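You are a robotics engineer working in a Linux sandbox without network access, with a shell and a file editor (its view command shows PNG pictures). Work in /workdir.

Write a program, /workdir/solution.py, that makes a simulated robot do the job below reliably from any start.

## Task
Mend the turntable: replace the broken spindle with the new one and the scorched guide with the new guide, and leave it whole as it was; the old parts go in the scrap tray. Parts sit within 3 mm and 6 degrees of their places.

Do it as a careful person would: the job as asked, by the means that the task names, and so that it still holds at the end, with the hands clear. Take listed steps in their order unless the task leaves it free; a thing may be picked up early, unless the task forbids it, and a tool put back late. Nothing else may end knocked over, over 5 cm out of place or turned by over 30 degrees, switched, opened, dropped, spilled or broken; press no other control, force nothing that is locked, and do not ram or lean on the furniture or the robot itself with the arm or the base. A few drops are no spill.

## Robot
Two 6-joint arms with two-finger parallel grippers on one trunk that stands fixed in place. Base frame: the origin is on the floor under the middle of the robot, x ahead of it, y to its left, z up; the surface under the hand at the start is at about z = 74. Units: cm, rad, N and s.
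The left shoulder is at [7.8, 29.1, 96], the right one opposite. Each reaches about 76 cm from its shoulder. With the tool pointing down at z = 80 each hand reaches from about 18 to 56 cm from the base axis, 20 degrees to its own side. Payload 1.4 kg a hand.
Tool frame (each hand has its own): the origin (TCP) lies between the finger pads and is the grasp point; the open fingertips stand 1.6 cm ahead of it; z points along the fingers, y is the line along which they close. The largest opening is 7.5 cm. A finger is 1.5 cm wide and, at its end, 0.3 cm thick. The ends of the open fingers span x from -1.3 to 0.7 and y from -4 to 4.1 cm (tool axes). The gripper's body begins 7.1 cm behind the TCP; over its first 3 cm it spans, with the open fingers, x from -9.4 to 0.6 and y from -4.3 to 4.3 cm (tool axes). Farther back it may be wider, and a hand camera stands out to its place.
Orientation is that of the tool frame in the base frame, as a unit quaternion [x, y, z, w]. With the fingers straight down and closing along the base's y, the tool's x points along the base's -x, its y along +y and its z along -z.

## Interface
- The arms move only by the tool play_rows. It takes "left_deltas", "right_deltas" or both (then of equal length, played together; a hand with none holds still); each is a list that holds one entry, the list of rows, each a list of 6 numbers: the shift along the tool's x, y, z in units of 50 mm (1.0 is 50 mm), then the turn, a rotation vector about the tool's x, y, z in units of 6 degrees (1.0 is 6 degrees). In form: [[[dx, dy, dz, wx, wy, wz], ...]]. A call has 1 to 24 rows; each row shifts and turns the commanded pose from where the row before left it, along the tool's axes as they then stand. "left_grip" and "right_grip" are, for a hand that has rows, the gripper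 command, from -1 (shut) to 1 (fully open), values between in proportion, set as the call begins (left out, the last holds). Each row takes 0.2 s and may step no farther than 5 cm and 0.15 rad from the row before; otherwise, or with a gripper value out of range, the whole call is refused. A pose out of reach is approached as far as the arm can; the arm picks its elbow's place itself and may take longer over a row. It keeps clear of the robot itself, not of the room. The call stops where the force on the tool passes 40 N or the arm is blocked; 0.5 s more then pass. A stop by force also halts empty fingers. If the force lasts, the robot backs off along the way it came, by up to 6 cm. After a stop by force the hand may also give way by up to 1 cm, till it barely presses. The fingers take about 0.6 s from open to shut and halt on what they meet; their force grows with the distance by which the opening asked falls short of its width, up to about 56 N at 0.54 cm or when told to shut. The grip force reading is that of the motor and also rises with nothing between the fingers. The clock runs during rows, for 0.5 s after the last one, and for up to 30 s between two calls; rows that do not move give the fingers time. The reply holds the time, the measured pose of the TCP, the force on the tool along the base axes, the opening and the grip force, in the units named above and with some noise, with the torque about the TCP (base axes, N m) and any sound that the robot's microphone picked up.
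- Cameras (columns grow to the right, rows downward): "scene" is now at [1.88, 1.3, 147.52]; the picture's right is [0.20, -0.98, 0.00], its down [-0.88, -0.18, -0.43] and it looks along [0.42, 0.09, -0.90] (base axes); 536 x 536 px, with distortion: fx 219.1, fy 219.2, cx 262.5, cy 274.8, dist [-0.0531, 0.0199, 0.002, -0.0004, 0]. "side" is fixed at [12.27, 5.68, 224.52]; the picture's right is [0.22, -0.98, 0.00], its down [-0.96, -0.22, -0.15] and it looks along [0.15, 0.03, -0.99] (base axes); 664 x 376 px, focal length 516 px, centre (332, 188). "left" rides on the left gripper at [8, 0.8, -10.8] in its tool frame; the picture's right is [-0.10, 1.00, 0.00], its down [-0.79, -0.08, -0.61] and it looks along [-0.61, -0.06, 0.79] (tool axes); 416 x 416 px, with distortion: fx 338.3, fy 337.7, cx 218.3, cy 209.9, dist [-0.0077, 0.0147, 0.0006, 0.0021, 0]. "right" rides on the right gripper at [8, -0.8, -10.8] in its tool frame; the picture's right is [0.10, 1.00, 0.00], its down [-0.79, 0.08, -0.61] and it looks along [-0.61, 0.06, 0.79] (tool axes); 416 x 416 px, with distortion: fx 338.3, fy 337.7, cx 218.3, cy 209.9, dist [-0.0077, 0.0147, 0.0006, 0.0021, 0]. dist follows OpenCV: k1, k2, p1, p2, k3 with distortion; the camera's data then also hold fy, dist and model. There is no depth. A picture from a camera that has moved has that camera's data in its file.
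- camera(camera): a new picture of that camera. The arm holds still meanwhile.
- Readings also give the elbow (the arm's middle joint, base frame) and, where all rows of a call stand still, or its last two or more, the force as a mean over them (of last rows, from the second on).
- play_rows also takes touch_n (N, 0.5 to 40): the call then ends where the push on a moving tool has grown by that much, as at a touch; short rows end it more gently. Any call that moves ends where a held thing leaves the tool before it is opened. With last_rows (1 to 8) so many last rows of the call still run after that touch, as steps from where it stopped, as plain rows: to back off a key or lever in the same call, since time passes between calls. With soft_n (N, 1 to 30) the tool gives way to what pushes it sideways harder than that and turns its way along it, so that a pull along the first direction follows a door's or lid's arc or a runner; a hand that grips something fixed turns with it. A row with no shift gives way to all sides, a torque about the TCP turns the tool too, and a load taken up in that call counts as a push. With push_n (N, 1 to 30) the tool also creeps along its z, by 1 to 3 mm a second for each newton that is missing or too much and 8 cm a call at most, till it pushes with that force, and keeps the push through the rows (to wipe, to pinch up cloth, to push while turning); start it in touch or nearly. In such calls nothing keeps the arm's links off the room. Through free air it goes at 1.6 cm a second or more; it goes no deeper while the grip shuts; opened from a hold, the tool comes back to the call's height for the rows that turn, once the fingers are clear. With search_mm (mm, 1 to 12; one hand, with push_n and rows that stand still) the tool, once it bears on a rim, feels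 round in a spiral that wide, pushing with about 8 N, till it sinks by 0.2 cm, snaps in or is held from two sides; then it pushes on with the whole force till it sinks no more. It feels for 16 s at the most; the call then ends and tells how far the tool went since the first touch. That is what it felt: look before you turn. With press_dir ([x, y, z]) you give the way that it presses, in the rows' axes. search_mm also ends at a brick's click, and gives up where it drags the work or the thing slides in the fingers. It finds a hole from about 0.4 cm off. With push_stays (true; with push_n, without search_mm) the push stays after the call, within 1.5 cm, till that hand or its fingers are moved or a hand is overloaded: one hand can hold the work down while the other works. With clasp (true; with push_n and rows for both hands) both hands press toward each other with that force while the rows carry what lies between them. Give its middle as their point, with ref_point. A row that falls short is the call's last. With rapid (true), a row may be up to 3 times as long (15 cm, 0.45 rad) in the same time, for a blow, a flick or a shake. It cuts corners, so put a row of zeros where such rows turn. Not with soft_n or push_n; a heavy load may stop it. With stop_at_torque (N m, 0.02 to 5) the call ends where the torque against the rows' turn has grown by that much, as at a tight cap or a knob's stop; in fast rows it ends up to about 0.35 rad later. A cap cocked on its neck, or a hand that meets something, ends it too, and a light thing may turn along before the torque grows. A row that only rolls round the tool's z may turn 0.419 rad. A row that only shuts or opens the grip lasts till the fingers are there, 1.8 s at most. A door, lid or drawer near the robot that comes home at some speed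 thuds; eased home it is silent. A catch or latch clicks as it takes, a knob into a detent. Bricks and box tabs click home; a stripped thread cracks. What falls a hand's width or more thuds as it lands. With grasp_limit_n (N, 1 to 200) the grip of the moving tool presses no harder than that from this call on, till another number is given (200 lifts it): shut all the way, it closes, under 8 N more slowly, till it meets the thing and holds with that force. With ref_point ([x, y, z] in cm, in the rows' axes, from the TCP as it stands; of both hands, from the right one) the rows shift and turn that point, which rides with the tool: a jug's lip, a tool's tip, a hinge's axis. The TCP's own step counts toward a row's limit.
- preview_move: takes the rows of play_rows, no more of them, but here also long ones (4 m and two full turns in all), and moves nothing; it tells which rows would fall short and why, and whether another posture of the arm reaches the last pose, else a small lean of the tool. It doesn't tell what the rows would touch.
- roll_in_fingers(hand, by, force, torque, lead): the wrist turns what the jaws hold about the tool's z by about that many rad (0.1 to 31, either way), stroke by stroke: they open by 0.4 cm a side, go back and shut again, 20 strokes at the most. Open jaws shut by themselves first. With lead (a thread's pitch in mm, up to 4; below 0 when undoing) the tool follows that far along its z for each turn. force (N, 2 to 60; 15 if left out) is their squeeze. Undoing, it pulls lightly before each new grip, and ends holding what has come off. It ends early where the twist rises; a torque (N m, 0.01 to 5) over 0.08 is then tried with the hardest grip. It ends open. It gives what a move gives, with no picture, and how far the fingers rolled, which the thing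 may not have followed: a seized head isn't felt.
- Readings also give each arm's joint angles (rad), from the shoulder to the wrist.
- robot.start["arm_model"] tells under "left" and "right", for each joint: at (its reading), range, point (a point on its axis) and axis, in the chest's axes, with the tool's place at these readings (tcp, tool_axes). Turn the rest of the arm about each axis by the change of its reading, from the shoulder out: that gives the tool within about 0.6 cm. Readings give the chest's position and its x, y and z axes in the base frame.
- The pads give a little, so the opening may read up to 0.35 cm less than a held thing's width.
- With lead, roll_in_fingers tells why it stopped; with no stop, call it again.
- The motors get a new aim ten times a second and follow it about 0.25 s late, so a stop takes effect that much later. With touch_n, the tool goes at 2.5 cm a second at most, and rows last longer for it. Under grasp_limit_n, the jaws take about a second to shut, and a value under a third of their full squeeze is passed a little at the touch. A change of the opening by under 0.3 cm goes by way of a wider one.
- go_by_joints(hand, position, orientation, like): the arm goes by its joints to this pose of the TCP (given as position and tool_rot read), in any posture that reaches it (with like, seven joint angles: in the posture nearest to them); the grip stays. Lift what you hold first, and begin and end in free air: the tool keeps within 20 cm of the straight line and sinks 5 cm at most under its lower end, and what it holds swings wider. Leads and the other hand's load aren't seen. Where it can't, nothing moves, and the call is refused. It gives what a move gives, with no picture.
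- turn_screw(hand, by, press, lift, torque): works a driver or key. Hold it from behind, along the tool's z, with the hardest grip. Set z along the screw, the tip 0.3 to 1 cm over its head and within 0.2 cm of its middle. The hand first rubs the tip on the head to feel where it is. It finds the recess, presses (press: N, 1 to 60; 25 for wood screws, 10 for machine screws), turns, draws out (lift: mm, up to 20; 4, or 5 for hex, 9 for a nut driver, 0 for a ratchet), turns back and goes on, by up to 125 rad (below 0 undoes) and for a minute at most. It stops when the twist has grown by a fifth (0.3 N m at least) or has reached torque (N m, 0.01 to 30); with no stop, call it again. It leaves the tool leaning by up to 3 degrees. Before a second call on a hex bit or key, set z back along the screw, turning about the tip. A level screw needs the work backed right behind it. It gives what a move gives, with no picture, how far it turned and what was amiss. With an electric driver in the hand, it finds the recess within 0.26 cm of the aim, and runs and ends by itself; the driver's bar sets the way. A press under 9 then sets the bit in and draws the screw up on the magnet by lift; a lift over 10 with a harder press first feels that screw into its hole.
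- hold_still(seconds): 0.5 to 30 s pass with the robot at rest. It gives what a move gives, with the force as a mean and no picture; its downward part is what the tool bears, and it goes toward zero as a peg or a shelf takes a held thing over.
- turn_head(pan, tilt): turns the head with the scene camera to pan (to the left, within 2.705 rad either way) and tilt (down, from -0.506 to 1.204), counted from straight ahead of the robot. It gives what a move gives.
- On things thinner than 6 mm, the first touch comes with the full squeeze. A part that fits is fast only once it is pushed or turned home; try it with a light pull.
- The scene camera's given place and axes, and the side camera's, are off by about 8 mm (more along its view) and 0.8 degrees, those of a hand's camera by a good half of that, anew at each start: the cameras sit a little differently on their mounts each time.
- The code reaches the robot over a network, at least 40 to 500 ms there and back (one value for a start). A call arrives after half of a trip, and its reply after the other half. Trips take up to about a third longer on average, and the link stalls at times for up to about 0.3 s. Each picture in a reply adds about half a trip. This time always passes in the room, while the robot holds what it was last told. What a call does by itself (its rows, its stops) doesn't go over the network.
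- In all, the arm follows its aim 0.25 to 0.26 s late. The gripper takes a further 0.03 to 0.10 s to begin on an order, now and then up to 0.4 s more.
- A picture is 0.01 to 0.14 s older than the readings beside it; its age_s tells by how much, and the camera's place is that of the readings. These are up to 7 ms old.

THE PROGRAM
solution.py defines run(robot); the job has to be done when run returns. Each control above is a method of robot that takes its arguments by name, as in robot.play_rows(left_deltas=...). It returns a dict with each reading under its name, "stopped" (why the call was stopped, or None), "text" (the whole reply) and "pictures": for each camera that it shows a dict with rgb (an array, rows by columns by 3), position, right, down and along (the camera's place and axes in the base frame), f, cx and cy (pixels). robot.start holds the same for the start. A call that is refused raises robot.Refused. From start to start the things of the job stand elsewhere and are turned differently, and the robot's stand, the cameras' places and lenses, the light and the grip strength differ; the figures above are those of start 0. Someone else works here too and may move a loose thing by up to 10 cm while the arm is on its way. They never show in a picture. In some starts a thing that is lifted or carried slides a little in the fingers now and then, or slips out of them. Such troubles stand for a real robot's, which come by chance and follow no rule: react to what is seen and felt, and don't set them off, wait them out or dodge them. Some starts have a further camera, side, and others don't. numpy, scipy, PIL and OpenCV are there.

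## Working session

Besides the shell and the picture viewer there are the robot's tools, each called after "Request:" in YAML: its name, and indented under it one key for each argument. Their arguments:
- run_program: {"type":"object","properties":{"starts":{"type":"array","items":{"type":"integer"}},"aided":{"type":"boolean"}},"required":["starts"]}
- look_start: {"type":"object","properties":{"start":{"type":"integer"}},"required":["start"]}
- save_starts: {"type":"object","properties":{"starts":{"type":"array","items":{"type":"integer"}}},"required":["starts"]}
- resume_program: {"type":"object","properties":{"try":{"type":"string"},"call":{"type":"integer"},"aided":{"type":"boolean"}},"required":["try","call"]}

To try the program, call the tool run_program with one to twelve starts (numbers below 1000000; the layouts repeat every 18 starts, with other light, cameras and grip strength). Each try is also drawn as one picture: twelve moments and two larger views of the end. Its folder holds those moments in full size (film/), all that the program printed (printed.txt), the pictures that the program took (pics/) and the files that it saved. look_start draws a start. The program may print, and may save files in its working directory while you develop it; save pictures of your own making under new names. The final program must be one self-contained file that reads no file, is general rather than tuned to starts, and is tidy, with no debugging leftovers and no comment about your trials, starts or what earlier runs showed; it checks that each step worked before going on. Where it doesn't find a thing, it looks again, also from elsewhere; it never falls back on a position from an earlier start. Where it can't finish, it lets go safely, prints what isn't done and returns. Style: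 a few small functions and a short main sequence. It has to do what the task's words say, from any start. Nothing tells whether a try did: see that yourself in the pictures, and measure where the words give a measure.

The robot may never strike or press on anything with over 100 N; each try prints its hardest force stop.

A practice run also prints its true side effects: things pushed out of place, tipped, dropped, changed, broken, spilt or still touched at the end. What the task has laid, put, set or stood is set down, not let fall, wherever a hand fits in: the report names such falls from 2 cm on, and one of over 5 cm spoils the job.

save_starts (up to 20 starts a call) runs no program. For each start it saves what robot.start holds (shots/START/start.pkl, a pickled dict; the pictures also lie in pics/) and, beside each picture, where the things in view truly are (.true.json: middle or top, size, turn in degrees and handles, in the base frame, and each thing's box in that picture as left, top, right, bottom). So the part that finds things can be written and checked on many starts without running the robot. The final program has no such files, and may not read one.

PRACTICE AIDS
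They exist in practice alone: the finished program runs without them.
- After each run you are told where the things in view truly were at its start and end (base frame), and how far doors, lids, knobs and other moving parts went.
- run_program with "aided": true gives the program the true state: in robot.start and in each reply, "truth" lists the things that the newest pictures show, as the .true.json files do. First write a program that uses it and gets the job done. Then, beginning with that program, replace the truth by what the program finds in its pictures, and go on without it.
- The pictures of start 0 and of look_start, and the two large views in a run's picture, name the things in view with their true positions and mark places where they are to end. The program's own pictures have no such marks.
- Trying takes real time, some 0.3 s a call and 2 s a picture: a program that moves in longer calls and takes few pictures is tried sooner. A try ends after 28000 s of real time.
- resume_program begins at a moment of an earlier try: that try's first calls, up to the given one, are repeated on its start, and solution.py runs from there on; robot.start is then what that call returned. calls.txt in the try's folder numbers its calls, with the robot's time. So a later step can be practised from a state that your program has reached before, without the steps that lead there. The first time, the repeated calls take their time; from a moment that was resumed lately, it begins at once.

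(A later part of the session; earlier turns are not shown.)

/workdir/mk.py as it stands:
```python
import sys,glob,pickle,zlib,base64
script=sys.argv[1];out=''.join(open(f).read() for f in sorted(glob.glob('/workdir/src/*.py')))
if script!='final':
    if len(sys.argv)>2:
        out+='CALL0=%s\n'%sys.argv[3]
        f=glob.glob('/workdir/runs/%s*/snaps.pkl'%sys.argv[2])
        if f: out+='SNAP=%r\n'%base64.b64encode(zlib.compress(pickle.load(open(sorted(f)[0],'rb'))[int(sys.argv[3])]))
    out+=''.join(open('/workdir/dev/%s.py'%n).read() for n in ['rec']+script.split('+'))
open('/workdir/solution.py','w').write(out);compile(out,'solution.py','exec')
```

```bash
cd /workdir && cp solution.py dev/final_079.py; for s in 2026 2031 2032 2034; do echo == $s; grep go_by runs/079_start$s/calls.txt; ls runs/079_start$s/pics | grep png | sed 's/.png//;s/_left/l/;s/_right/r/' | tr '\n' ' '; echo; grep camera runs/079_start$s/calls.txt | cut -d' ' -f1 | tr '\n' ' '; echo; done
```

```text
== 2026
300 588.7 s go_by_joints
000l 000r 000_scene 000_side 002l 004r 009l 015r 018r 022r 026r 029r 032r 037l 041l 045l 049l 054r 057l 084l 088r 091r 095r 100r 105r 111r 116r 124r 128r 131r 134r 139r 142r 148r 151r 159r 166l 169l 175l 180l 190l 198l 221r 225r 230r 239r 246l 249l 255l 258l 261l 264l 276r 278r 281r 285r 291r 298r 303r 310r 312r 316l 320l 323l 326r 330l 335l 341l 350l 354r 358l 361l 366l 370r 381l 383r 389r 394l 397r 411r 421r 428r 437r 439r 442l 445l 448l 453r 456r 458r 460r 
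2 4 8 12 15 18 21 24 26 30 33 36 39 43 46 64 67 70 73 77 82 87 91 98 101 104 107 111 114 119 122 129 135 138 143 147 157 164 184 188 193 201 207 210 216 219 222 224 235 237 240 244 249 256 260 267 269 273 276 279 282 286 291 296 305 308 312 315 320 324 334 336 342 346 349 362 372 379 387 389 392 395 398 402 405 407 409 
== 2031
80 171.2 s go_by_joints
000l 000r 000_scene 000_side 002l 004r 010l 016r 020r 024r 028r 031r 034r 040l 044l 048l 052l 059r 063l 067l 110l 114l 117l 120l 133l 136l 140l 143l 163l 166r 170r 173r 177r 183r 188r 193r 200r 204r 207r 211r 217r 223r 228r 238r 244r 253r 255r 258r 262r 268r 273r 277r 285r 287r 291l 295l 298l 302r 306l 309l 317l 320r 330l 339r 353r 355r 359l 362l 368l 371r 379l 387r 394r 399l 402r 418r 427r 431r 445r 447r 451l 455r 458r 460r 462r 
2 4 8 12 15 18 21 24 26 31 34 37 40 45 48 51 85 88 91 94 105 108 111 114 131 134 137 140 144 149 154 158 165 168 171 175 180 186 190 199 205 213 215 218 222 227 232 236 243 245 249 252 255 259 263 266 273 276 285 294 307 309 313 316 321 324 332 340 346 351 354 369 377 381 395 397 400 404 407 409 411 
== 2032
257 528.4 s go_by_joints
000l 000r 000_scene 000_side 002l 004r 009l 016r 020r 025r 029r 033r 035r 042l 046l 050l 055l 059r 063l 066l 091l 094r 098r 101r 106r 110r 115r 120r 128r 132r 135r 142l 145l 152l 157l 163l 165l 177r 179r 182r 187r 192r 198r 202r 210r 212r 217l 220l 223l 227r 231l 236l 242l 246r 256l 261r 268r 272l 275r 288r 291r 293r 295r 303r 306r 309l 312r 315l 318l 341l 345r 347r 352l 356r 359r 363l 367l 373l 376r 383l 385r 391r 396l 399r 419l 422r 440r 443r 449r 457r 459r 462l 466r 469r 471r 474r 
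2 4 8 13 16 20 23 26 28 33 36 39 43 46 49 52 70 73 76 79 83 86 91 95 102 105 108 114 117 123 127 133 135 145 147 150 154 159 164 168 175 177 181 184 187 190 194 199 204 208 217 222 228 232 235 247 249 251 253 261 263 266 269 272 275 296 300 302 306 310 313 317 321 326 329 336 338 344 348 351 370 373 390 393 399 406 408 411 415 418 420 422 
== 2034
000l 000r 000_scene 000_side 002l 004r 009l 013l 019r 023r 027r 031r 035r 037r 044l 048l 052l 057l 063r 067l 070l 097l 100r 104r 107r 112r 116r 124r 128r 136r 140r 143r 148r 152r 158r 163r 174r 176r 195r 200r 202r 221r 226r 235r 257r 263r 267r 286r 290r 292r 311r 319r 321r 342r 349r 353r 356r 362r 366r 370r 372r 382r 385r 388r 392r 396r 403r 407r 414r 416r 421l 424l 427l 430r 434l 438l 444l 448r 457l 460r 467r 471l 474r 493r 501r 508r 521r 523r 526l 529l 531r 547r 550r 552r 559r 561r 564l 567l 571l 575r 578r 580r 582r 
2 4 8 11 15 18 21 24 27 29 34 37 40 44 48 51 54 74 77 80 83 87 90 97 101 108 111 114 118 122 127 131 141 143 160 164 166 183 188 196 216 222 226 243 247 249 266 274 276 295 302 306 309 314 318 322 324 333 336 339 343 347 353 357 364 366 370 373 376 379 383 387 392 396 405 408 414 418 421 439 447 454 466 468 471 474 476 491 494 496 503 505 508 511 514 518 521 523 525 
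```

View /workdir/runs/079_start2031/film.png

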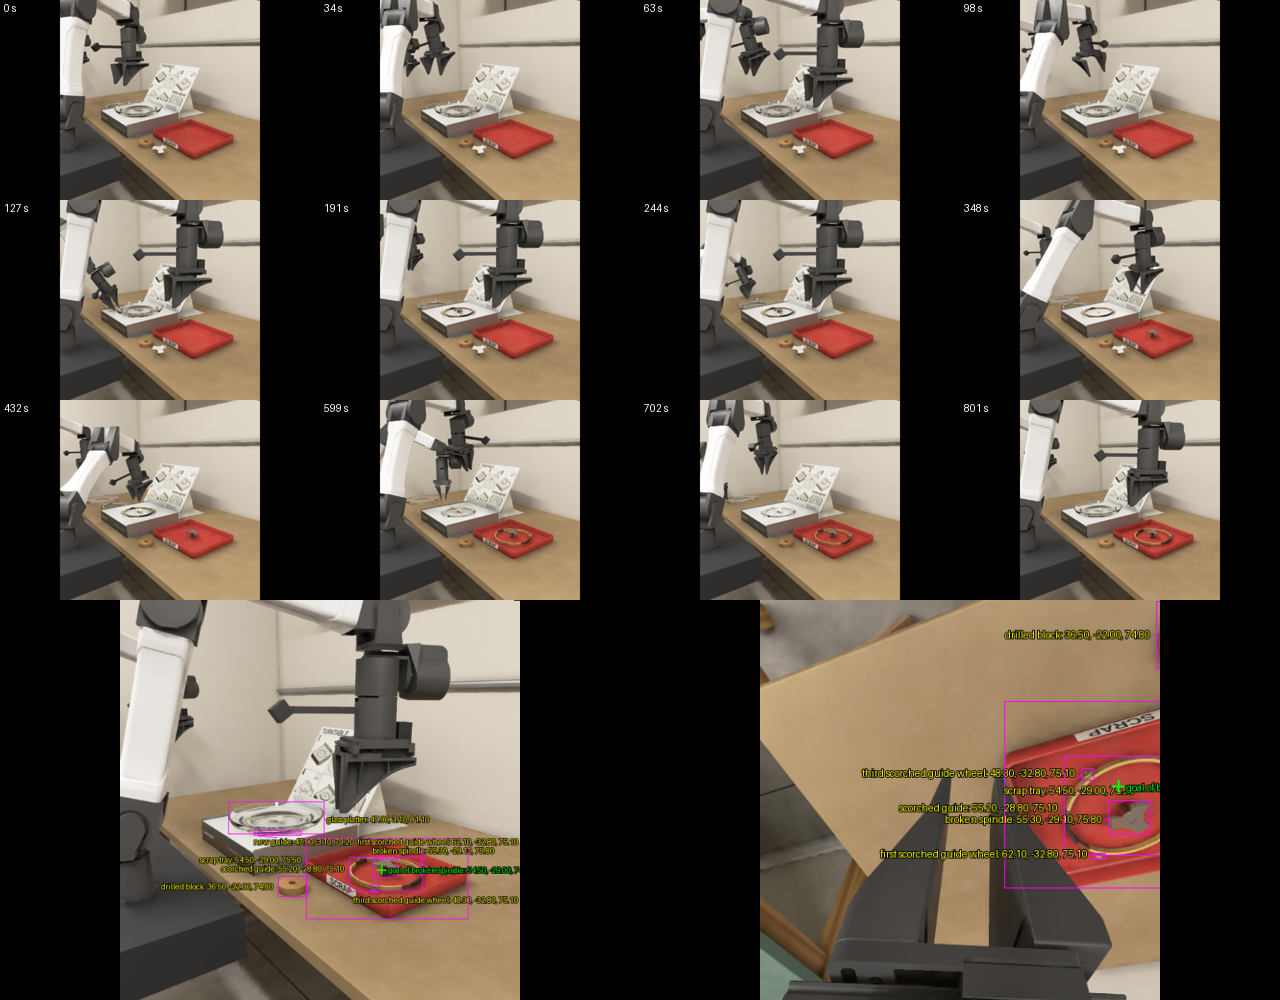

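```bash
cd /workdir && python - <<'E'
import cv2,glob,numpy as np
rows=[('2031',[63,110,114,120,163]),('2032',[288,295,306,341,347]),('2026',[131,139,142,148,159]),('2026',[330,335,341,350,361]),('2034',[174,200,226,321,356])]
R=[]
for s,ids in rows:
    r=[]
    for i in ids:
        f=glob.glob(f'runs/079_start{s}/pics/{i:03d}_*.png')[0];im=cv2.resize(cv2.imread(f),(250,250),interpolation=cv2.INTER_AREA);cv2.putText(im,f'{s} {i}',(3,14),0,.5,(0,255,255),1);r.append(im)
    R.append(np.hstack(r))
cv2.imwrite('v/a.png',np.vstack(R))
E
sed -n 51,85p runs/079_start2031/calls.txt | tr '\n' ';' | sed 's/ s play_rows//g'; echo; sed -n 235,296p runs/079_start2032/calls.txt | tr '\n' ';' | sed 's/ s play_rows//g'
```

```text
51 98.4 s camera;52 104.7;53 106.8;54 108.3;55 113.6;56 116.1;57 118.4;58 119.8;59 121.1;60 122.8;61 124.3;62 125.9;63 127.2;64 128.9;65 130.7;66 136.6;67 138.4;68 140.1;69 141.6;70 147.6;71 149.0;72 150.5;73 152.0;74 157.6;75 158.5;76 161.2;77 167.3;78 168.5;79 170.2;80 171.2 s go_by_joints;81 175.3;82 181.1;83 182.8;84 183.8;85 184.1 s camera;
235 479.5 s camera;236 481.3;237 484.9;238 487.4;239 489.2;240 491.6;241 492.9;242 496.7;243 499.3;244 505.3;245 510.7;246 511.6;247 511.9 s camera;248 514.0;249 514.3 s camera;250 516.4;251 516.6 s camera;252 518.7;253 519.0 s camera;254 524.9;255 526.1;256 527.4;257 528.4 s go_by_joints;258 533.4;259 537.3;260 538.2;261 538.5 s camera;262 542.8;263 543.1 s camera;264 548.0;265 549.0;266 549.2 s camera;267 554.1;268 555.0;269 555.3 s camera;270 558.6;271 559.5;272 559.8 s camera;273 563.2;274 564.3;275 564.6 s camera;276 570.1;277 571.2;278 576.4;279 579.4;280 580.9;281 582.7;282 585.1;283 586.5;284 590.2;285 592.8;286 598.9;287 604.4;288 606.2;289 609.2;290 612.4;291 614.7;292 616.5;293 620.7;294 624.0;295 625.0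;296 625.2 s camera;
```

View /workdir/v/a.png

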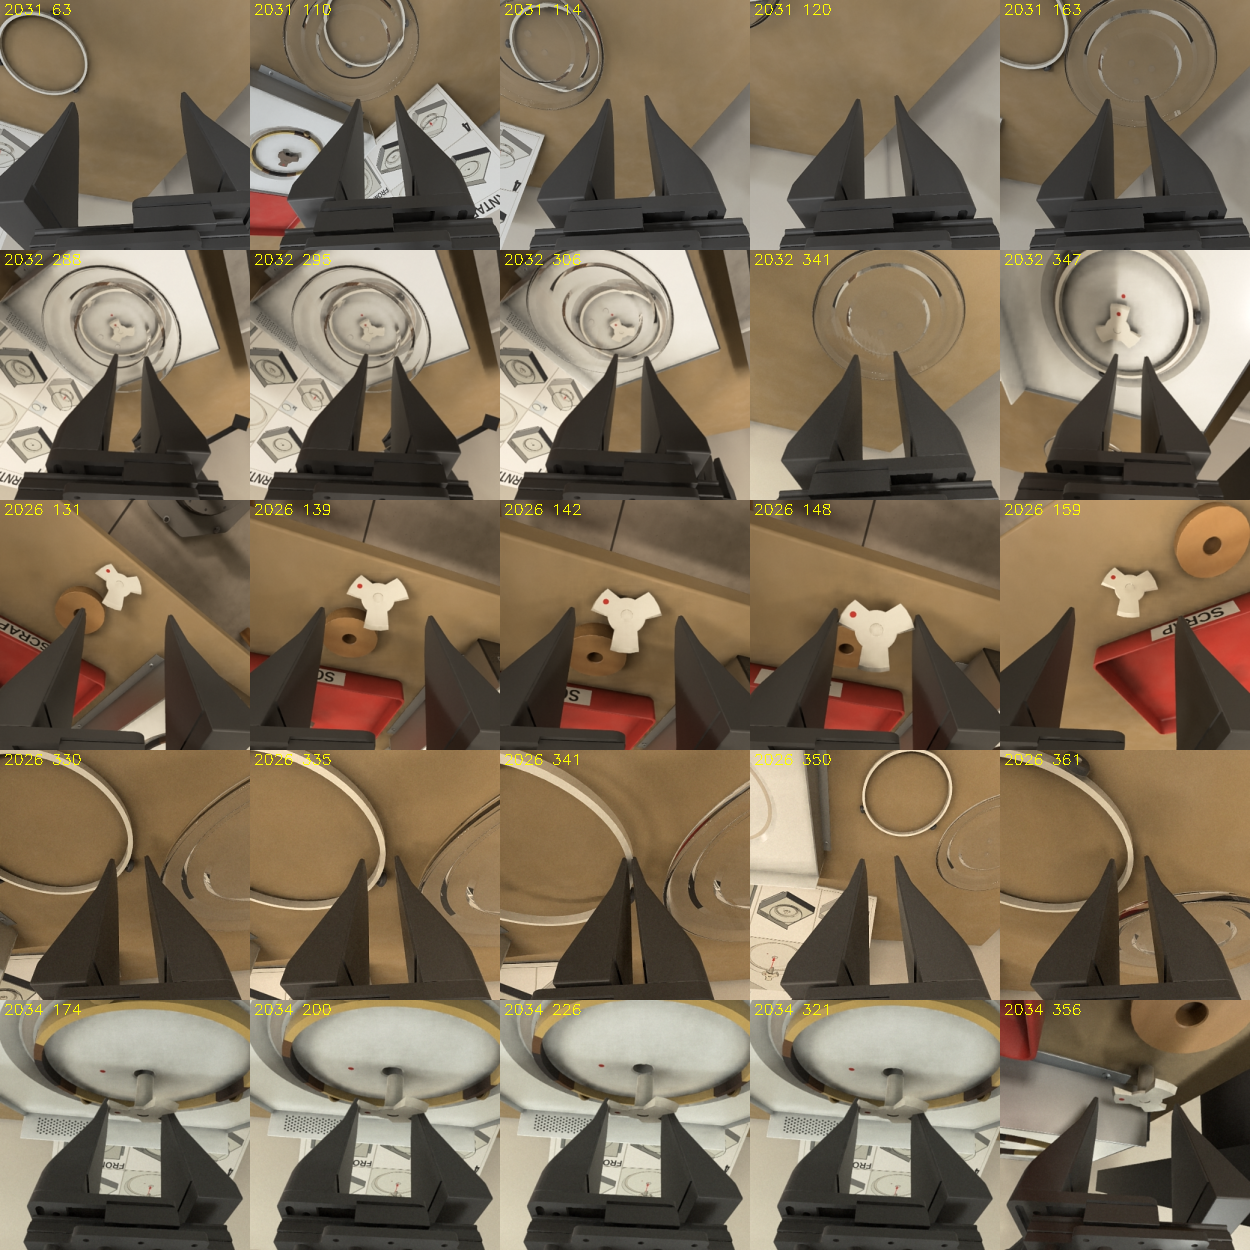

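```bash
cd /workdir && python mk.py z0
```

```text
(no output)
```

Request:
run_program:
  starts: [2013,2031,2032,2002]
  aided: true

```text
start 2013: the program ran to its end; ended at 811 s after 395 calls; force stops 0; side effects: none; picture: runs/080_start2013/film.png
truly, at the start (base frame, cm): new guide middle [50.5, 33.9, 74.7], turned -65.0 degrees; glass platter middle [48.0, 3.0, 81.1], turned -90.0 degrees; new spindle middle [36.1, -31.6, 75.4], turned 5.0 degrees; scrap top [54.5, -29.0, 74.4], turned -90.0 degrees; drilled block middle [36.5, -22.0, 74.8], turned -90.0 degrees; third new guide wheel middle [42.6, 34.6, 74.7], turned to -0.0 degrees (shut 0.0, open 360.0); scrap tray middle [54.5, -29.0, 75.5], turned -90.0 degrees; second new guide wheel middle [55.2, 40.4, 74.7], turned to -0.0 degrees (shut 0.0, open 360.0)
truly, at the end (base frame, cm): new guide middle [48.0, 2.8, 79.2], turned -38.0 degrees; glass platter middle [48.1, 3.0, 81.1], turned -89.0 degrees; new spindle middle [48.0, 2.8, 79.0], turned -91.0 degrees; broken spindle middle [55.3, -29.1, 75.8], turned -90.0 degrees; scorched guide middle [55.2, -28.8, 75.1], turned -45.0 degrees; scrap top [54.5, -29.0, 74.4], turned -90.0 degrees; third scorched guide wheel middle [47.5, -30.8, 75.1], turned to -59.9 degrees (shut 0.0, open 360.0); drilled block middle [36.5, -22.0, 74.8], turned -90.0 degrees; scrap tray middle [54.5, -29.0, 75.5], turned -90.0 degrees; first scorched guide wheel middle [60.9, -34.4, 75.1], turned to -1.7 degrees (shut 0.0, open 360.0); second scorched guide wheel middle [57.3, -21.0, 75.1], turned to 23.9 degrees (shut 0.0, open 360.0)
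truly, parts that move: third new guide wheel turns from 0 (shut) to 360 (open) degrees: -0 at the start, -1 to -0 on the way, -0.9 at the end; second new guide wheel turns from 0 (shut) to 360 (open) degrees: -0 at the start, -0 to 0.3 on the way, 0.3 at the end; first new guide wheel turns from 0 (shut) to 360 (open) degrees: -0 at the start, -0.1 to -0 on the way, -0.1 at the end; third scorched guide wheel turns from 0 (shut) to 360 (open) degrees: -59.4 at the start, -60 to -59.4 on the way, -59.9 at the end; first scorched guide wheel turns from 0 (shut) to 360 (open) degrees: -6.1 at the start, -6.1 to -1.7 on the way, -1.7 at the end; second scorched guide wheel turns from 0 (shut) to 360 (open) degrees: 16.4 at the start, 16.4 to 23.9 on the way, 23.9 at the end

start 2031: the program ran to its end; ended at 647 s after 330 calls; force stops 0; side effects: none; picture: runs/080_start2031/film.png
truly, at the start (base frame, cm): new guide middle [50.5, 33.9, 74.7], turned -65.0 degrees; glass platter middle [48.0, 3.0, 81.1], turned -90.0 degrees; new spindle middle [36.1, -31.6, 75.4], turned 5.0 degrees; scorched guide middle [48.0, 3.0, 79.2], turned -40.0 degrees; scrap top [54.5, -29.0, 74.4], turned -90.0 degrees; drilled block middle [36.5, -22.0, 74.8], turned -90.0 degrees; third new guide wheel middle [42.6, 34.6, 74.7], turned to -0.0 degrees (shut 0.0, open 360.0); scrap tray middle [54.5, -29.0, 75.5], turned -90.0 degrees; second new guide wheel middle [55.2, 40.4, 74.7], turned to -0.0 degrees (shut 0.0, open 360.0)
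truly, at the end (base frame, cm): new guide middle [48.0, 3.1, 79.2], turned -40.0 degrees; glass platter middle [48.1, 3.0, 81.1], turned -90.0 degrees; new spindle middle [48.0, 2.8, 79.0], turned -90.0 degrees; broken spindle middle [55.2, -29.3, 75.8], turned -92.0 degrees; scorched guide middle [55.1, -28.8, 75.1], turned -45.0 degrees; scrap top [54.5, -29.0, 74.4], turned -90.0 degrees; third scorched guide wheel middle [47.4, -30.8, 75.1], turned to -8.3 degrees (shut 0.0, open 360.0); drilled block middle [36.5, -22.0, 74.8], turned -90.0 degrees; scrap tray middle [54.5, -29.0, 75.5], turned -90.0 degrees; first scorched guide wheel middle [60.8, -34.5, 75.1], turned to 1.6 degrees (shut 0.0, open 360.0); second scorched guide wheel middle [57.2, -21.1, 75.1], turned to 8.2 degrees (shut 0.0, open 360.0)
truly, parts that move: third new guide wheel turns from 0 (shut) to 360 (open) degrees: -0 at the start, -0 to 1.3 on the way, 1.3 at the end; second new guide wheel turns from 0 (shut) to 360 (open) degrees: -0 at the start, -1 to -0 on the way, -1 at the end; first new guide wheel turns from 0 (shut) to 360 (open) degrees: -0 at the start, -1.6 to 0.4 on the way, 0.4 at the end; third scorched guide wheel turns from 0 (shut) to 360 (open) degrees: -4.2 at the start, -8.6 to -4.2 on the way, -8.3 at the end; first scorched guide wheel turns from 0 (shut) to 360 (open) degrees: 1.6 at the start, 1.6 to 1.6 on the way, 1.6 at the end; second scorched guide wheel turns from 0 (shut) to 360 (open) degrees: 3.9 at the start, 3.9 to 11.2 on the way, 8.2 at the end

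start 2032: the program ran to its end; ended at 710 s after 331 calls; force stops 0; side effects: none; picture: runs/080_start2032/film.png
truly, at the start (base frame, cm): new guide middle [31.8, 44.0, 74.7], turned -80.0 degrees; glass platter middle [38.0, 13.0, 81.1], turned -90.0 degrees; new spindle middle [25.3, -18.6, 75.4], turned 167.0 degrees; scorched guide middle [38.0, 13.0, 79.2], turned -40.0 degrees; scrap top [44.5, -19.0, 74.4], turned -90.0 degrees; drilled block middle [28.1, -14.9, 74.8], turned -100.0 degrees; first new guide wheel middle [33.3, 36.1, 74.7], turned to 0.0 degrees (shut 0.0, open 360.0); scrap tray middle [44.5, -19.0, 75.5], turned -90.0 degrees; leaflet middle [68.6, 10.3, 87.3], turned -93.0 degrees
truly, at the end (base frame, cm): new guide middle [38.0, 13.0, 79.2], turned -40.0 degrees; glass platter middle [38.0, 12.9, 81.1], turned -91.0 degrees; new spindle middle [38.0, 12.8, 79.0], turned -90.0 degrees; broken spindle middle [45.1, -19.0, 75.8], turned -89.0 degrees; scorched guide middle [44.5, -19.1, 75.1], turned -45.0 degrees; scrap top [44.5, -19.0, 74.4], turned -90.0 degrees; third scorched guide wheel middle [36.8, -21.2, 75.1], turned to -54.3 degrees (shut 0.0, open 360.0); first scorched guide wheel middle [50.2, -24.8, 75.1], turned to 7.6 degrees (shut 0.0, open 360.0); scrap tray middle [44.5, -19.0, 75.5], turned -90.0 degrees; drilled block middle [28.1, -14.9, 74.8], turned -100.0 degrees; second scorched guide wheel middle [46.6, -11.4, 75.1], turned to -4.6 degrees (shut 0.0, open 360.0)
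truly, parts that move: first new guide wheel turns from 0 (shut) to 360 (open) degrees: 0 at the start, 0 to 0.5 on the way, 0.5 at the end; second new guide wheel turns from 0 (shut) to 360 (open) degrees: -0 at the start, -0.3 to -0 on the way, -0.3 at the end; third new guide wheel turns from 0 (shut) to 360 (open) degrees: -0 at the start, -0 to 2.2 on the way, 2.2 at the end; third scorched guide wheel turns from 0 (shut) to 360 (open) degrees: -52.3 at the start, -54.4 to -52.3 on the way, -54.3 at the end; first scorched guide wheel turns from 0 (shut) to 360 (open) degrees: 2.2 at the start, 2.2 to 7.8 on the way, 7.6 at the end; second scorched guide wheel turns from 0 (shut) to 360 (open) degrees: 1.2 at the start, -4.6 to 1.2 on the way, -4.6 at the end
glass platter: it is not between the fingers; trying again

start 2002: the program ran to its end; ended at 1112 s after 388 calls; force stops 0; side effects: none; picture: runs/080_start2002/film.png
truly, at the start (base frame, cm): new guide middle [52.1, 22.5, 74.7], turned -71.0 degrees; glass platter middle [48.0, -7.0, 81.1], turned -90.0 degrees; new spindle middle [31.6, -26.2, 75.4], turned -121.0 degrees; scorched guide middle [48.0, -7.0, 79.2], turned -40.0 degrees; scrap top [54.5, -39.0, 74.4], turned -90.0 degrees; drilled block middle [36.5, -32.0, 74.8], turned -90.0 degrees; first new guide wheel middle [54.6, 14.9, 74.7], turned to -0.0 degrees (shut 0.0, open 360.0); scrap tray middle [54.5, -39.0, 75.5], turned -90.0 degrees
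truly, at the end (base frame, cm): new guide middle [47.4, 45.1, 74.7], turned -67.0 degrees; glass platter middle [44.4, 47.4, 76.2], turned -82.0 degrees; new spindle middle [48.0, -7.2, 79.0], turned -90.0 degrees; broken spindle middle [55.2, -39.3, 75.8], turned -93.0 degrees; scorched guide middle [54.9, -38.9, 75.1], turned -45.0 degrees; scrap top [54.5, -39.0, 74.4], turned -90.0 degrees; drilled block middle [36.5, -32.0, 74.8], turned -90.0 degrees; third scorched guide wheel middle [47.2, -41.0, 75.1], turned to -21.9 degrees (shut 0.0, open 360.0); scrap tray middle [54.5, -39.0, 75.5], turned -90.0 degrees; first new guide wheel middle [50.6, 37.8, 74.7], turned to -540.2 degrees (shut 0.0, open 360.0); second scorched guide wheel middle [57.0, -31.2, 75.1], turned to 17.6 degrees (shut 0.0, open 360.0); first scorched guide wheel middle [60.6, -44.6, 75.1], turned to -4.3 degrees (shut 0.0, open 360.0)
truly, parts that move: first new guide wheel turns from 0 (shut) to 360 (open) degrees: -0 at the start, -540.2 to -0 on the way, -540.2 at the end; third new guide wheel turns from 0 (shut) to 360 (open) degrees: -0 at the start, -114.5 to 32.9 on the way, -109.8 at the end; second new guide wheel turns from 0 (shut) to 360 (open) degrees: -0 at the start, -0 to -0 on the way, -0 at the end; third scorched guide wheel turns from 0 (shut) to 360 (open) degrees: -21.8 at the start, -21.9 to -21.2 on the way, -21.9 at the end; second scorched guide wheel turns from 0 (shut) to 360 (open) degrees: 6.4 at the start, 6.4 to 17.6 on the way, 17.6 at the end; first scorched guide wheel turns from 0 (shut) to 360 (open) degrees: -6 at the start, -6 to -4.3 on the way, -4.3 at the end
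scorched guide: it is not between the fingers; trying again
EXC GiveUp('no hand can take the new guide')
```

```bash
cd /workdir && cp dev/final_079.py solution.py
```

```text
(no output)
```

```bash
cd /workdir && awk '/===== set_platter_aside/{f=1} /===== find_old/{f=0} f' runs/080_start2002/dbg.txt | cut -c1-175; echo ...; awk '/===== replace_guide/{f=1} f' runs/080_start2002/dbg.txt | grep -v "^#.* r to\| r .*OK\| r .*NO" | cut -c1-175 | head -40
```

```text
===== set_platter_aside 39
#40 t84 l to [32. 42. 97.] err [-0.27 -0.1  -0.11] [-0.2  0.   0.1] trim 5 Fz -1.7 w 7.5   
#41 t89 r to [42.  -9.4 97.1] err [-0.06  0.43  0.2 ] [ 0.3  0.6 -0. ] trim 23 Fz 1.4 w 7.5   
   pic 43 r glass platter OK 0.99/66 chi 1 [47.59 -7.27 82.33] yaw 0.6 tilt 0.3 rel [-0.06 -0.12  3.33] TRUE [48.0, -7.0, 81.1] -90.0 0
#44 t94 l to [36.3 37.2 99.3] err [-0.18  0.02 -0.01] [-0.1 -0.2  0. ] trim 4 Fz -0.8 w 7.5   
#47 t99 l to [30.2 45.8 99.3] err [0.15 0.13 0.03] [0.2 0.  0.2] trim 4 Fz 1.0 w 7.5   
#50 t106 r to [ 32. -42.  97.] err [-0.15  0.06 -0.14] [-0.2  0.1  0.3] trim 18 Fz 1.0 w 7.5   
#52 t113 l to [35.8  1.  85.9] err [ 0.24 -0.04 -0.04] [-0.1 -0.3 -0.2] trim 2 Fz -0.5 w 2.38   
#53 t116 l to [37.2  0.6 83.6] err [-0.1  -0.16  0.06] [-0.5 -0.1 -0.3] trim 2 Fz -0.4 w 2.38   
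#54 t118 l to [37.2  0.6 83.6] err [-0.02  0.02  0.08] [ 0.1  0.  -0.1] trim 3 Fz -0.1 w 2.38   
#55 t120 l to [38.2  0.3 82.1] err [ 0.11 -0.05  0.14] [-0.3  0.1 -0.2] trim 3 Fz 0.3 w 2.38   
#58 t126 l to [38.2  0.3 81.9] err [0.18 0.06 0.01] [ 0.1 -0.1  0.1] trim 2 Fz -0.1 w 2.42   
#59 t128 l to [38.2  0.3 81.9] err [0.16 0.02 0.02] [ 0.  -0.1  0.2] trim 2 Fz 0.7 w 2.42   
#62 t133 l to [38.2  0.3 81.7] err [ 0.25 -0.11  0.23] [-0.4 -0.5  0.1] trim 2 Fz 0.0 w 2.42   
#63 t135 l to [38.2  0.3 81.7] err [ 0.22 -0.08  0.2 ] [-0.3 -0.4  0.1] trim 4 Fz -0.3 w 2.42   
#66 t145 l to [38.2  0.3 82. ] err [ 0.    0.12 -0.08] [0.1 0.1 0.2] trim 4 Fz -0.1 w 2.42   
#67 t147 l to [38.2  0.3 82. ] err [-0.06  0.06 -0.08] [0.1 0.1 0.1] trim 4 Fz -0.4 w 2.42   
#69 t154 l to [38.2  0.3 84.7] err [-0.28  0.08 -0.21] [0.1 0.9 0.5] trim 7 Fz -5.7 w 0.45   
#70 t157 l to [38.2  0.3 86.4] err [-0.1   0.15 -0.09] [ 0.6  0.3 -0.1] trim 7 Fz -4.6 w 0.45   
#72 t168 l to [32.6 53.8 80.4] err [ 0.46 -0.29  0.56] [-0.3 -1.9 -0.8] trim 20 Fz -3.9 w 0.53   
#73 t172 l to [33.  54.4 77.3] err [ 0.34 -0.31  0.55] [-0.9 -1.4 -0.3] trim 37 Fz -3.6 w 0.43   
#74 t177 l to [32.4 52.6 75. ] err [ 0.73 -0.06  0.91] [-0.5 -2.8 -0.4] trim 37 Fz 3.3 w 0.37 1.0  
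#75 t179 l to [33.1 52.5 75.9] err [ 0.11 -0.05  0.18] [-0.2 -0.4  0. ] trim 3 Fz 2.0 w 0.37 0  
#77 t185 l to [31.1 53.  81.8] err [-0.03 -0.08 -0.08] [-0.   0.1 -0.3] trim 2 Fz -0.9 w 2.37   
#78 t189 l to [40.6 44.4 93.3] err [-0.12 -0.09  0.21] [ 0.1  0.3 -0.1] trim 3 Fz -1.9 w 2.37   
   pic 80 l glass platter OK 0.99/84 chi 6 [43.62 46.44 77.21] yaw 8.6 tilt 3.6  TRUE [44.8, 46.4, 76.3] -81.0 4
#81 t194 l to [36.1 37.3 99.3] err [-0.16  0.12  0.05] [ 0.  -0.   0.4] trim 4 Fz -0.9 w 2.37   
#84 t198 l to [29.9 45.8 99.3] err [-0.15 -0.17 -0.11] [ 0.1  0.4 -0.2] trim 5 Fz -0.1 w 2.37   
#87 t203 l to [ 38.7  44.  102.4] err [0.23 0.08 0.03] [ 0.1 -0.3  0.2] trim 4 Fz -0.7 w 2.37   
#91 t211 l to [30.5 52.7 80. ] err [-0.31 -0.07 -0.13] [-0.1  0.5  0. ] trim 4 Fz -1.5 w 2.37   
#92 t214 l to [32.  52.4 77.8] err [-0.11  0.17 -0.04] [0.1 0.  0.4] trim 4 Fz 0.2 w 2.37   
#93 t216 l to [32.  52.4 77.8] err [0.06 0.02 0.03] [ 0.2 -0.  -0. ] trim 4 Fz -0.1 w 2.37   
#94 t218 l to [33.  52.2 76.3] err [-0.07  0.14  0.14] [0.2 0.1 0.1] trim 6 Fz -0.1 w 2.37   
#95 t220 l to [33.  52.2 76.3] err [0.09 0.13 0.14] [ 0.3 -0.3 -0.1] trim 6 Fz 1.6 w 2.37   
#96 t222 l to [33.  52.2 76.3] err [-0.02 -0.02 -0.03] [-0.1  0.  -0.1] trim 6 Fz -0.7 w 2.37   
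#99 t227 l to [33.  52.2 76.1] err [0.12 0.07 0.08] [ 0.3 -0.2 -0.2] trim 6 Fz 0.2 w 2.42   
#100 t229 l to [33.  52.2 76.1] err [0.11 0.06 0.08] [ 0.2 -0.2 -0.2] trim 7 Fz 0.5 w 2.42   
#103 t234 l to [33.  52.2 75.8] err [ 0.02 -0.08  0.11] [-0.1 -0.  -0.2] trim 7 Fz 0.3 w 2.37   
#104 t236 l to [33.  52.2 75.8] err [ 0.01 -0.09  0.02] [-0.1  0.  -0.2] trim 8 Fz 1.1 w 2.35   
#107 t241 l to [33.  52.2 75.6] err [-0.02  0.08  0.23] [-0.2  0.1  0.3] trim 9 Fz 2.4 w 2.42   
#108 t243 l to [33.  52.2 75.6] err [-0.02  0.03  0.22] [-0.3  0.1  0.3] trim 10 Fz 2.8 w 2.42   
#111 t248 l to [33.  52.2 75.4] err [0.08 0.15 0.46] [-0.1 -0.2  0.4] trim 15 Fz 4.9 w 2.43   
#112 t250 l to [33.  52.2 75.4] err [0.02 0.08 0.37] [-0.1 -0.1  0.4] trim 18 Fz 5.2 w 2.43   
#114 t256 l to [33.  52.5 79.1] err [-0.17 -0.06 -0.6 ] [-0.9  0.5  0.5] trim 15 Fz -6.3 w 0.42   
#115 t259 l to [33.  52.5 80.7] err [-0.01 -0.03 -0.19] [-0.1  0.1 -0.2] trim 14 Fz -6.0 w 0.42   
#116 t261 l to [32.5 53.3 80.6] err [-0.1  -0.11 -0.1 ] [0.  0.2 0.1] trim 13 Fz -5.9 w 0.42   
#117 t265 l to [32.9 53.9 77.5] err [ 0.17 -0.07  0.08] [ 0.1 -0.5 -0.6] trim 12 Fz -6.0 w 0.42   
#118 t268 l to [32.5 53.1 76.1] err [ 0.48 -0.01  0.48] [-0.1 -1.7 -0.4] trim 12 Fz -2.3 w 0.42 1.0  
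#119 t271 l to [33.  53.1 76.6] err [-0.04  0.   -0.01] [0.  0.1 0.2] trim 6 Fz -0.3 w 0.4 0  
#121 t277 l to [31.3 53.3 82.6] err [ 0.01 -0.09 -0.06] [-0.3 -0.2 -0.3] trim 5 Fz -0.4 w 2.4   
#122 t281 l to [40.5 44.5 91.8] err [ 0.16 -0.14  0.01] [-0.2  0.2 -0.2] trim 4 Fz -0.9 w 2.4   
   pic 124 l glass platter NO 0.51/39 chi 5 [43.28 46.51 76.3 ] yaw 7.6 tilt 0.0  TRUE [44.4, 47.4, 76.2] -82.0 6
   pic 124 l glass platter OK* 0.83/65 chi 2 [43.5  47.07 76.26] yaw 7.6 tilt 0.1  TRUE [44.4, 47.4, 76.2] -82.0 6
...
===== replace_guide 201
>> scorched guide: it is not between the fingers; trying again
#261 t576 l to [49.2 22.  87.1] err [-0.08 -0.16 -0.16] [-0.4  0.   0.1] trim 5 Fz 1.5 w 2.4   
   pic 263 l new guide NO 0.00/0 chi 0 [51.33 22.34 74.72] yaw 48.7 tilt 0.5  TRUE [47.4, 45.1, 74.7] -67.0 0
#264 t598 l to [47.2 17.9 90.6] err [-0.24 -0.14 -0.01] [-0.2  0.2 -0.1] trim 8 Fz -1.6 w 2.4   
   pic 266 l new guide NO 0.00/0 chi 0 [51.33 22.34 74.72] yaw 48.7 tilt 0.5  TRUE [47.4, 45.1, 74.7] -67.0 0
#267 t622 l to [47.7 27.2 90.6] err [-0.14 -0.2  -0.17] [-0.   0.5  0. ] trim 8 Fz -0.2 w 2.4   
   pic 269 l new guide NO 0.00/0 chi 0 [51.33 22.34 74.72] yaw 48.7 tilt 0.5  TRUE [47.4, 45.1, 74.7] -67.0 0
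#270 t644 l to [46.  22.5 92.4] err [-0.29  0.25  0.24] [-0.3  0.   0.1] trim 18 Fz -2.3 w 2.4   
   pic 272 l new guide NO 0.00/0 chi 0 [51.33 22.34 74.72] yaw 48.7 tilt 0.5  TRUE [47.4, 45.1, 74.7] -67.0 0
#273 t666 l to [45.8 11.1 93.9] err [ 0.   -0.15  0.27] [-0.4  0.1 -0.4] trim 13 Fz -1.5 w 2.4   
   pic 275 l new guide NO 0.00/0 chi 0 [51.33 22.34 74.72] yaw 48.7 tilt 0.5  TRUE [47.4, 45.1, 74.7] -67.0 0
   pic 275 l new guide OK* 0.67/67 chi 3 [46.5  41.17 77.57] yaw 99.5 tilt 5.3  TRUE [47.4, 45.1, 74.7] -67.0 0
#276 t690 l to [42.8 40.4 94.1] err [ 0.12 -0.04  0.1 ] [ 0.1  0.3 -0. ] trim 10 Fz 1.1 w 2.4   
   pic 278 l new guide NO 0.14/21 chi 12 [46.5  41.17 77.57] yaw 99.5 tilt 5.3  TRUE [47.4, 45.1, 74.7] -67.0 0
#279 t697 l to [44.7 35.4 93.4] err [-0.23  0.25 -0.36] [-0.3  0.6 -0.3] trim 9 Fz -0.6 w 2.4   
   pic 281 l new guide NO 0.33/44 chi 11 [46.5  41.17 77.57] yaw 99.5 tilt 5.3  TRUE [47.4, 45.1, 74.7] -67.0 0
#283 t707 l to [48.4 34.5 93.9] err [-0.18  0.03 -0.2 ] [0.  0.5 0.2] trim 8 Fz -2.7 w 2.4   
   pic 285 l new guide NO 0.00/0 chi 0 [51.33 22.34 74.72] yaw 48.7 tilt 0.5  TRUE [47.4, 45.1, 74.7] -67.0 0
#286 t729 l to [40.8 45.  91.8] err [ 0.01 -0.11 -0.21] [ 0.   0.4 -0.4] trim 8 Fz -0.3 w 2.4   
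   pic 288 l glass platter NO 0.51/39 chi 2 [43.53 47.09 76.25] yaw 17.6 tilt 0.1  TRUE [44.4, 47.4, 76.2] -82.0 6
   pic 288 l glass platter OK* 0.83/63 chi 4 [43.59 46.98 76.26] yaw 17.6 tilt 0.2  TRUE [44.4, 47.4, 76.2] -82.0 6
#289 t735 l to [49.2 22.  87.1] err [-0.06 -0.22 -0.1 ] [-0.3 -0.2  0.1] trim 18 Fz -0.7 w 2.4   
   pic 291 l new guide NO 0.00/0 chi 0 [51.33 22.34 74.72] yaw 48.7 tilt 0.5  TRUE [47.4, 45.1, 74.7] -67.0 0
#292 t757 l to [47.2 17.9 90.6] err [0.29 0.09 0.05] [-0.1 -0.1  0.2] trim 9 Fz 0.6 w 2.4   
   pic 294 l new guide NO 0.00/0 chi 0 [51.33 22.34 74.72] yaw 48.7 tilt 0.5  TRUE [47.4, 45.1, 74.7] -67.0 0
#295 t781 l to [47.7 27.2 90.6] err [-0.1  -0.04 -0.02] [-0.   0.3  0.2] trim 9 Fz -0.1 w 2.4   
   pic 297 l new guide NO 0.00/0 chi 0 [51.33 22.34 74.72] yaw 48.7 tilt 0.5  TRUE [47.4, 45.1, 74.7] -67.0 0
#298 t803 l to [46.  22.5 92.4] err [0.13 0.17 0.1 ] [-0.1 -0.2 -0.1] trim 7 Fz 0.1 w 2.4   
   pic 300 l new guide NO 0.00/0 chi 0 [51.33 22.34 74.72] yaw 48.7 tilt 0.5  TRUE [47.4, 45.1, 74.7] -67.0 0
#301 t825 l to [45.8 11.1 93.9] err [-0.1  -0.04  0.13] [-0.1  0.2  0. ] trim 7 Fz -0.9 w 2.4   
   pic 303 l new guide NO 0.00/0 chi 0 [51.33 22.34 74.72] yaw 48.7 tilt 0.5  TRUE [47.4, 45.1, 74.7] -67.0 0
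   pic 303 l new guide OK* 0.68/68 chi 4 [46.44 41.4  77.46] yaw -21.9 tilt 4.4  TRUE [47.4, 45.1, 74.7] -67.0 0
#304 t849 l to [43.  39.7 94. ] err [-0.09 -0.01  0.01] [-0.   0.3 -0. ] trim 7 Fz -1.3 w 2.4   
   pic 306 l new guide NO 0.16/22 chi 6 [46.44 41.4  77.46] yaw -21.9 tilt 4.4  TRUE [47.4, 45.1, 74.7] -67.0 0
#307 t855 l to [44.6 35.6 93.3] err [-0.11  0.18 -0.15] [-0.   0.4 -0.2] trim 7 Fz 0.4 w 2.4   
   pic 309 l new guide NO 0.35/48 chi 12 [46.44 41.4  77.46] yaw -21.9 tilt 4.4  TRUE [47.4, 45.1, 74.7] -67.0 0
#311 t865 l to [48.4 34.5 93.9] err [-0.    0.01  0.06] [-0.   0.3  0.2] trim 9 Fz 1.2 w 2.4   
   pic 313 l new guide NO 0.00/0 chi 0 [51.33 22.34 74.72] yaw 48.7 tilt 0.5  TRUE [47.4, 45.1, 74.7] -67.0 0
#314 t889 l to [42.5 10.1 95.2] err [-0.08 -0.09  0.19] [-0.2 -0.2 -0.3] trim 8 Fz -0.7 w 2.4   
```

```bash
cd /workdir && grep -B26 ">> glass" runs/080_start2032/dbg.txt | grep -v "new spindle"| cut -c1-185; echo; awk '/===== set_platter_aside/{f=1} /===== find_old/{f=0} f' runs/080_start2031/dbg.txt | cut -c1-175
```

```text
   pic 230 r new guide OK 0.89/121 chi 1 [37.6  12.25 80.18] yaw 79.1 tilt 1.3 rel [ 0.45 -0.1   1.18] TRUE [38.5, 12.8, 80.1] -40.0 1
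#231 t505 l to [35.1 19.1 81.5] err [0.07 0.01 0.  ] [-0.  -0.   0.1] trim 5 Fz -0.8 w 0.29   
#232 t507 l to [35.1 19.1 81.5] err [0.07 0.01 0.  ] [-0.  -0.   0.1] trim 6 Fz -0.6 w 0.29   
#233 t508 l to [35.1 19.1 81.5] err [-0.06  0.06 -0.03] [0.  0.1 0.1] trim 5 Fz -0.6 w 0.29   
#234 t511 l to [34.6 19.3 80.6] err [ 0.1  -0.03  0.11] [-0.1 -0.3  0. ] trim 5 Fz 2.3 w 0.29 1.0  
#236 t517 l to [34.  19.  87.1] err [0.01 0.12 0.07] [-0.1 -0.  -0. ] trim 5 Fz -0.1 w 1.9   
#237 t520 l to [32. 42. 97.] err [-0.04 -0.06  0.34] [-0. -0.  0.] trim 4 Fz 0.1 w 1.9   
   pic 239 r base OK* 0.98/119 chi 0 [37.15 12.36 79.  ] yaw -0.6 tilt 0.1  
   pic 239 r new guide OK 0.92/137 chi 0 [37.12 12.44 79.26] yaw 79.1 tilt 0.6 rel [-0.04  0.07  0.26] TRUE [37.9, 13.0, 79.2] -40.0 0
===== put_platter_back 239
#240 t527 r to [ 32. -42.  97.] err [-0.27 -0.   -0.19] [-0.2  0.5 -0.2] trim 7 Fz -0.6 w 1.9   
#241 t530 l to [27.2 58.4 95.3] err [-0.1   0.07 -0.19] [ 0.2  0.1 -0. ] trim 4 Fz -0.6 w 1.9   
   pic 243 l glass platter OK 1.00/85 chi 2 [31.64 65.93 76.25] yaw 64.7 tilt 0.3  TRUE [31.9, 66.3, 75.2] -28.0 0
#244 t538 r to [ 28.7   2.3 101.3] err [-0.33  0.   -0.17] [ 0.3  0.4 -0.3] trim 13 Fz -1.6 w 1.9   
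   pic 246 r base OK* 0.97/120 chi 1 [37.16 12.36 79.  ] yaw -0.6 tilt 0.1  
#248 t544 l to [19.  72.7 79.8] err [-0.02 -0.26 -0.3 ] [-0.8  0.1  0.3] trim 5 Fz -0.6 w 2.39   
#249 t547 l to [20.4 72.4 77.5] err [ 0.05  0.03 -0.02] [ 0.  -0.  -0.1] trim 6 Fz -0.1 w 2.39   
#250 t549 l to [21.3 72.3 76. ] err [ 0.18 -0.16  0.26] [-0.  -0.1  0. ] trim 3 Fz 0.0 w 2.39   
#251 t551 l to [21.3 72.3 76. ] err [0.18 0.06 0.21] [ 0.1 -0.  -0.2] trim 3 Fz -0.8 w 2.39   
#252 t553 l to [21.3 72.3 76. ] err [0.18 0.06 0.21] [ 0.1 -0.  -0.2] trim 3 Fz -0.2 w 2.39   
#255 t557 l to [21.3 72.3 75.8] err [0.24 0.09 0.23] [ 0.3 -0.5 -0. ] trim 3 Fz 0.9 w 2.42   
#256 t559 l to [21.3 72.3 75.8] err [0.14 0.08 0.24] [ 0.2 -0.5  0.1] trim 3 Fz 1.1 w 2.42   
#258 t564 l to [21.3 72.5 78.7] err [ 1.21 -0.21  2.39] [-1.1 -4.9  1.1] trim 30 Fz 0.5 w 0.0   
>> glass platter: it is not between the fingers; trying again

===== set_platter_aside 40
#41 t81 l to [32. 42. 97.] err [-0.01  0.05  0.03] [0.3 0.1 0.5] trim 2 Fz -0.7 w 7.51   
#43 t89 r to [ 42.6  -5.1 101.1] err [ 0.07 -0.02  0.02] [ 0.1 -0.  -0.1] trim 3 Fz 2.6 w 7.51   
   pic 45 r glass platter OK 1.00/76 chi 1 [47.78  2.64 82.3 ] yaw -0.8 tilt 0.3 rel [ 0.01 -0.08  3.31] TRUE [48.0, 3.0, 81.1] -90.0 0
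#46 t93 l to [38.4 45.  99.2] err [ 0.21  0.01 -0.01] [ 0.  -0.3 -0.4] trim 2 Fz -0.4 w 7.51   
#49 t97 l to [32.6 54.3 99.2] err [-0.04  0.08  0.08] [ 0.2 -0.2  0.1] trim 2 Fz -0.4 w 7.51   
#53 t107 r to [ 32. -42.  97.] err [-0.04  0.1  -0.05] [-0.1  0.4  0.2] trim 2 Fz 1.3 w 7.51   
#55 t114 l to [36.2 11.2 85.9] err [-0.01  0.04 -0.16] [-0.  0. -0.] trim 4 Fz -0.7 w 2.38   
#56 t116 l to [37.6 10.7 83.6] err [-0.1  -0.07  0.08] [-0.1 -0.1 -0.2] trim 4 Fz -0.4 w 2.38   
#57 t119 l to [38.5 10.4 82.1] err [-0.01  0.05 -0.04] [ 0.2 -0.2 -0.1] trim 6 Fz -1.0 w 2.38   
#59 t124 l to [38.5 10.5 84.6] err [-0.33 -0.02 -0.18] [ 0.2  0.9 -0.2] trim 3 Fz -6.5 w 0.65   
#60 t127 l to [38.5 10.5 86.3] err [-0.18  0.08 -0.15] [0.4 0.8 0.1] trim 11 Fz -5.2 w 0.65   
#62 t139 l to [39.  62.4 80.3] err [ 0.39 -0.02  0.05] [-0.2 -1.1 -0.2] trim 10 Fz -5.7 w 0.43   
#63 t142 l to [39.4 62.9 77.4] err [-0.01  0.39 -0.06] [ 0.2 -0.2  0.8] trim 10 Fz -5.7 w 0.43   
#64 t145 l to [39.  62.7 75.9] err [0.   0.06 0.02] [ 0.2 -0.   0. ] trim 10 Fz -2.4 w 0.43 1.0  
#65 t147 l to [39.  62.8 76. ] err [0.03 0.02 0.08] [-0.  -0.1  0.1] trim 6 Fz 2.6 w 0.41 0  
#67 t153 l to [37.4 63.2 82. ] err [ 0.23 -0.27 -0.21] [-0.4  0.  -0.3] trim 6 Fz -0.5 w 2.41   
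#68 t156 l to [41.3 50.1 95.3] err [ 0.1  -0.08  0.17] [-0.2 -0.5  0. ] trim 6 Fz -0.7 w 2.41   
   pic 70 l glass platter OK 0.96/80 chi 1 [48.65 55.53 76.26] yaw 0.8 tilt 0.2  TRUE [48.6, 55.6, 75.2] -87.0 0
```

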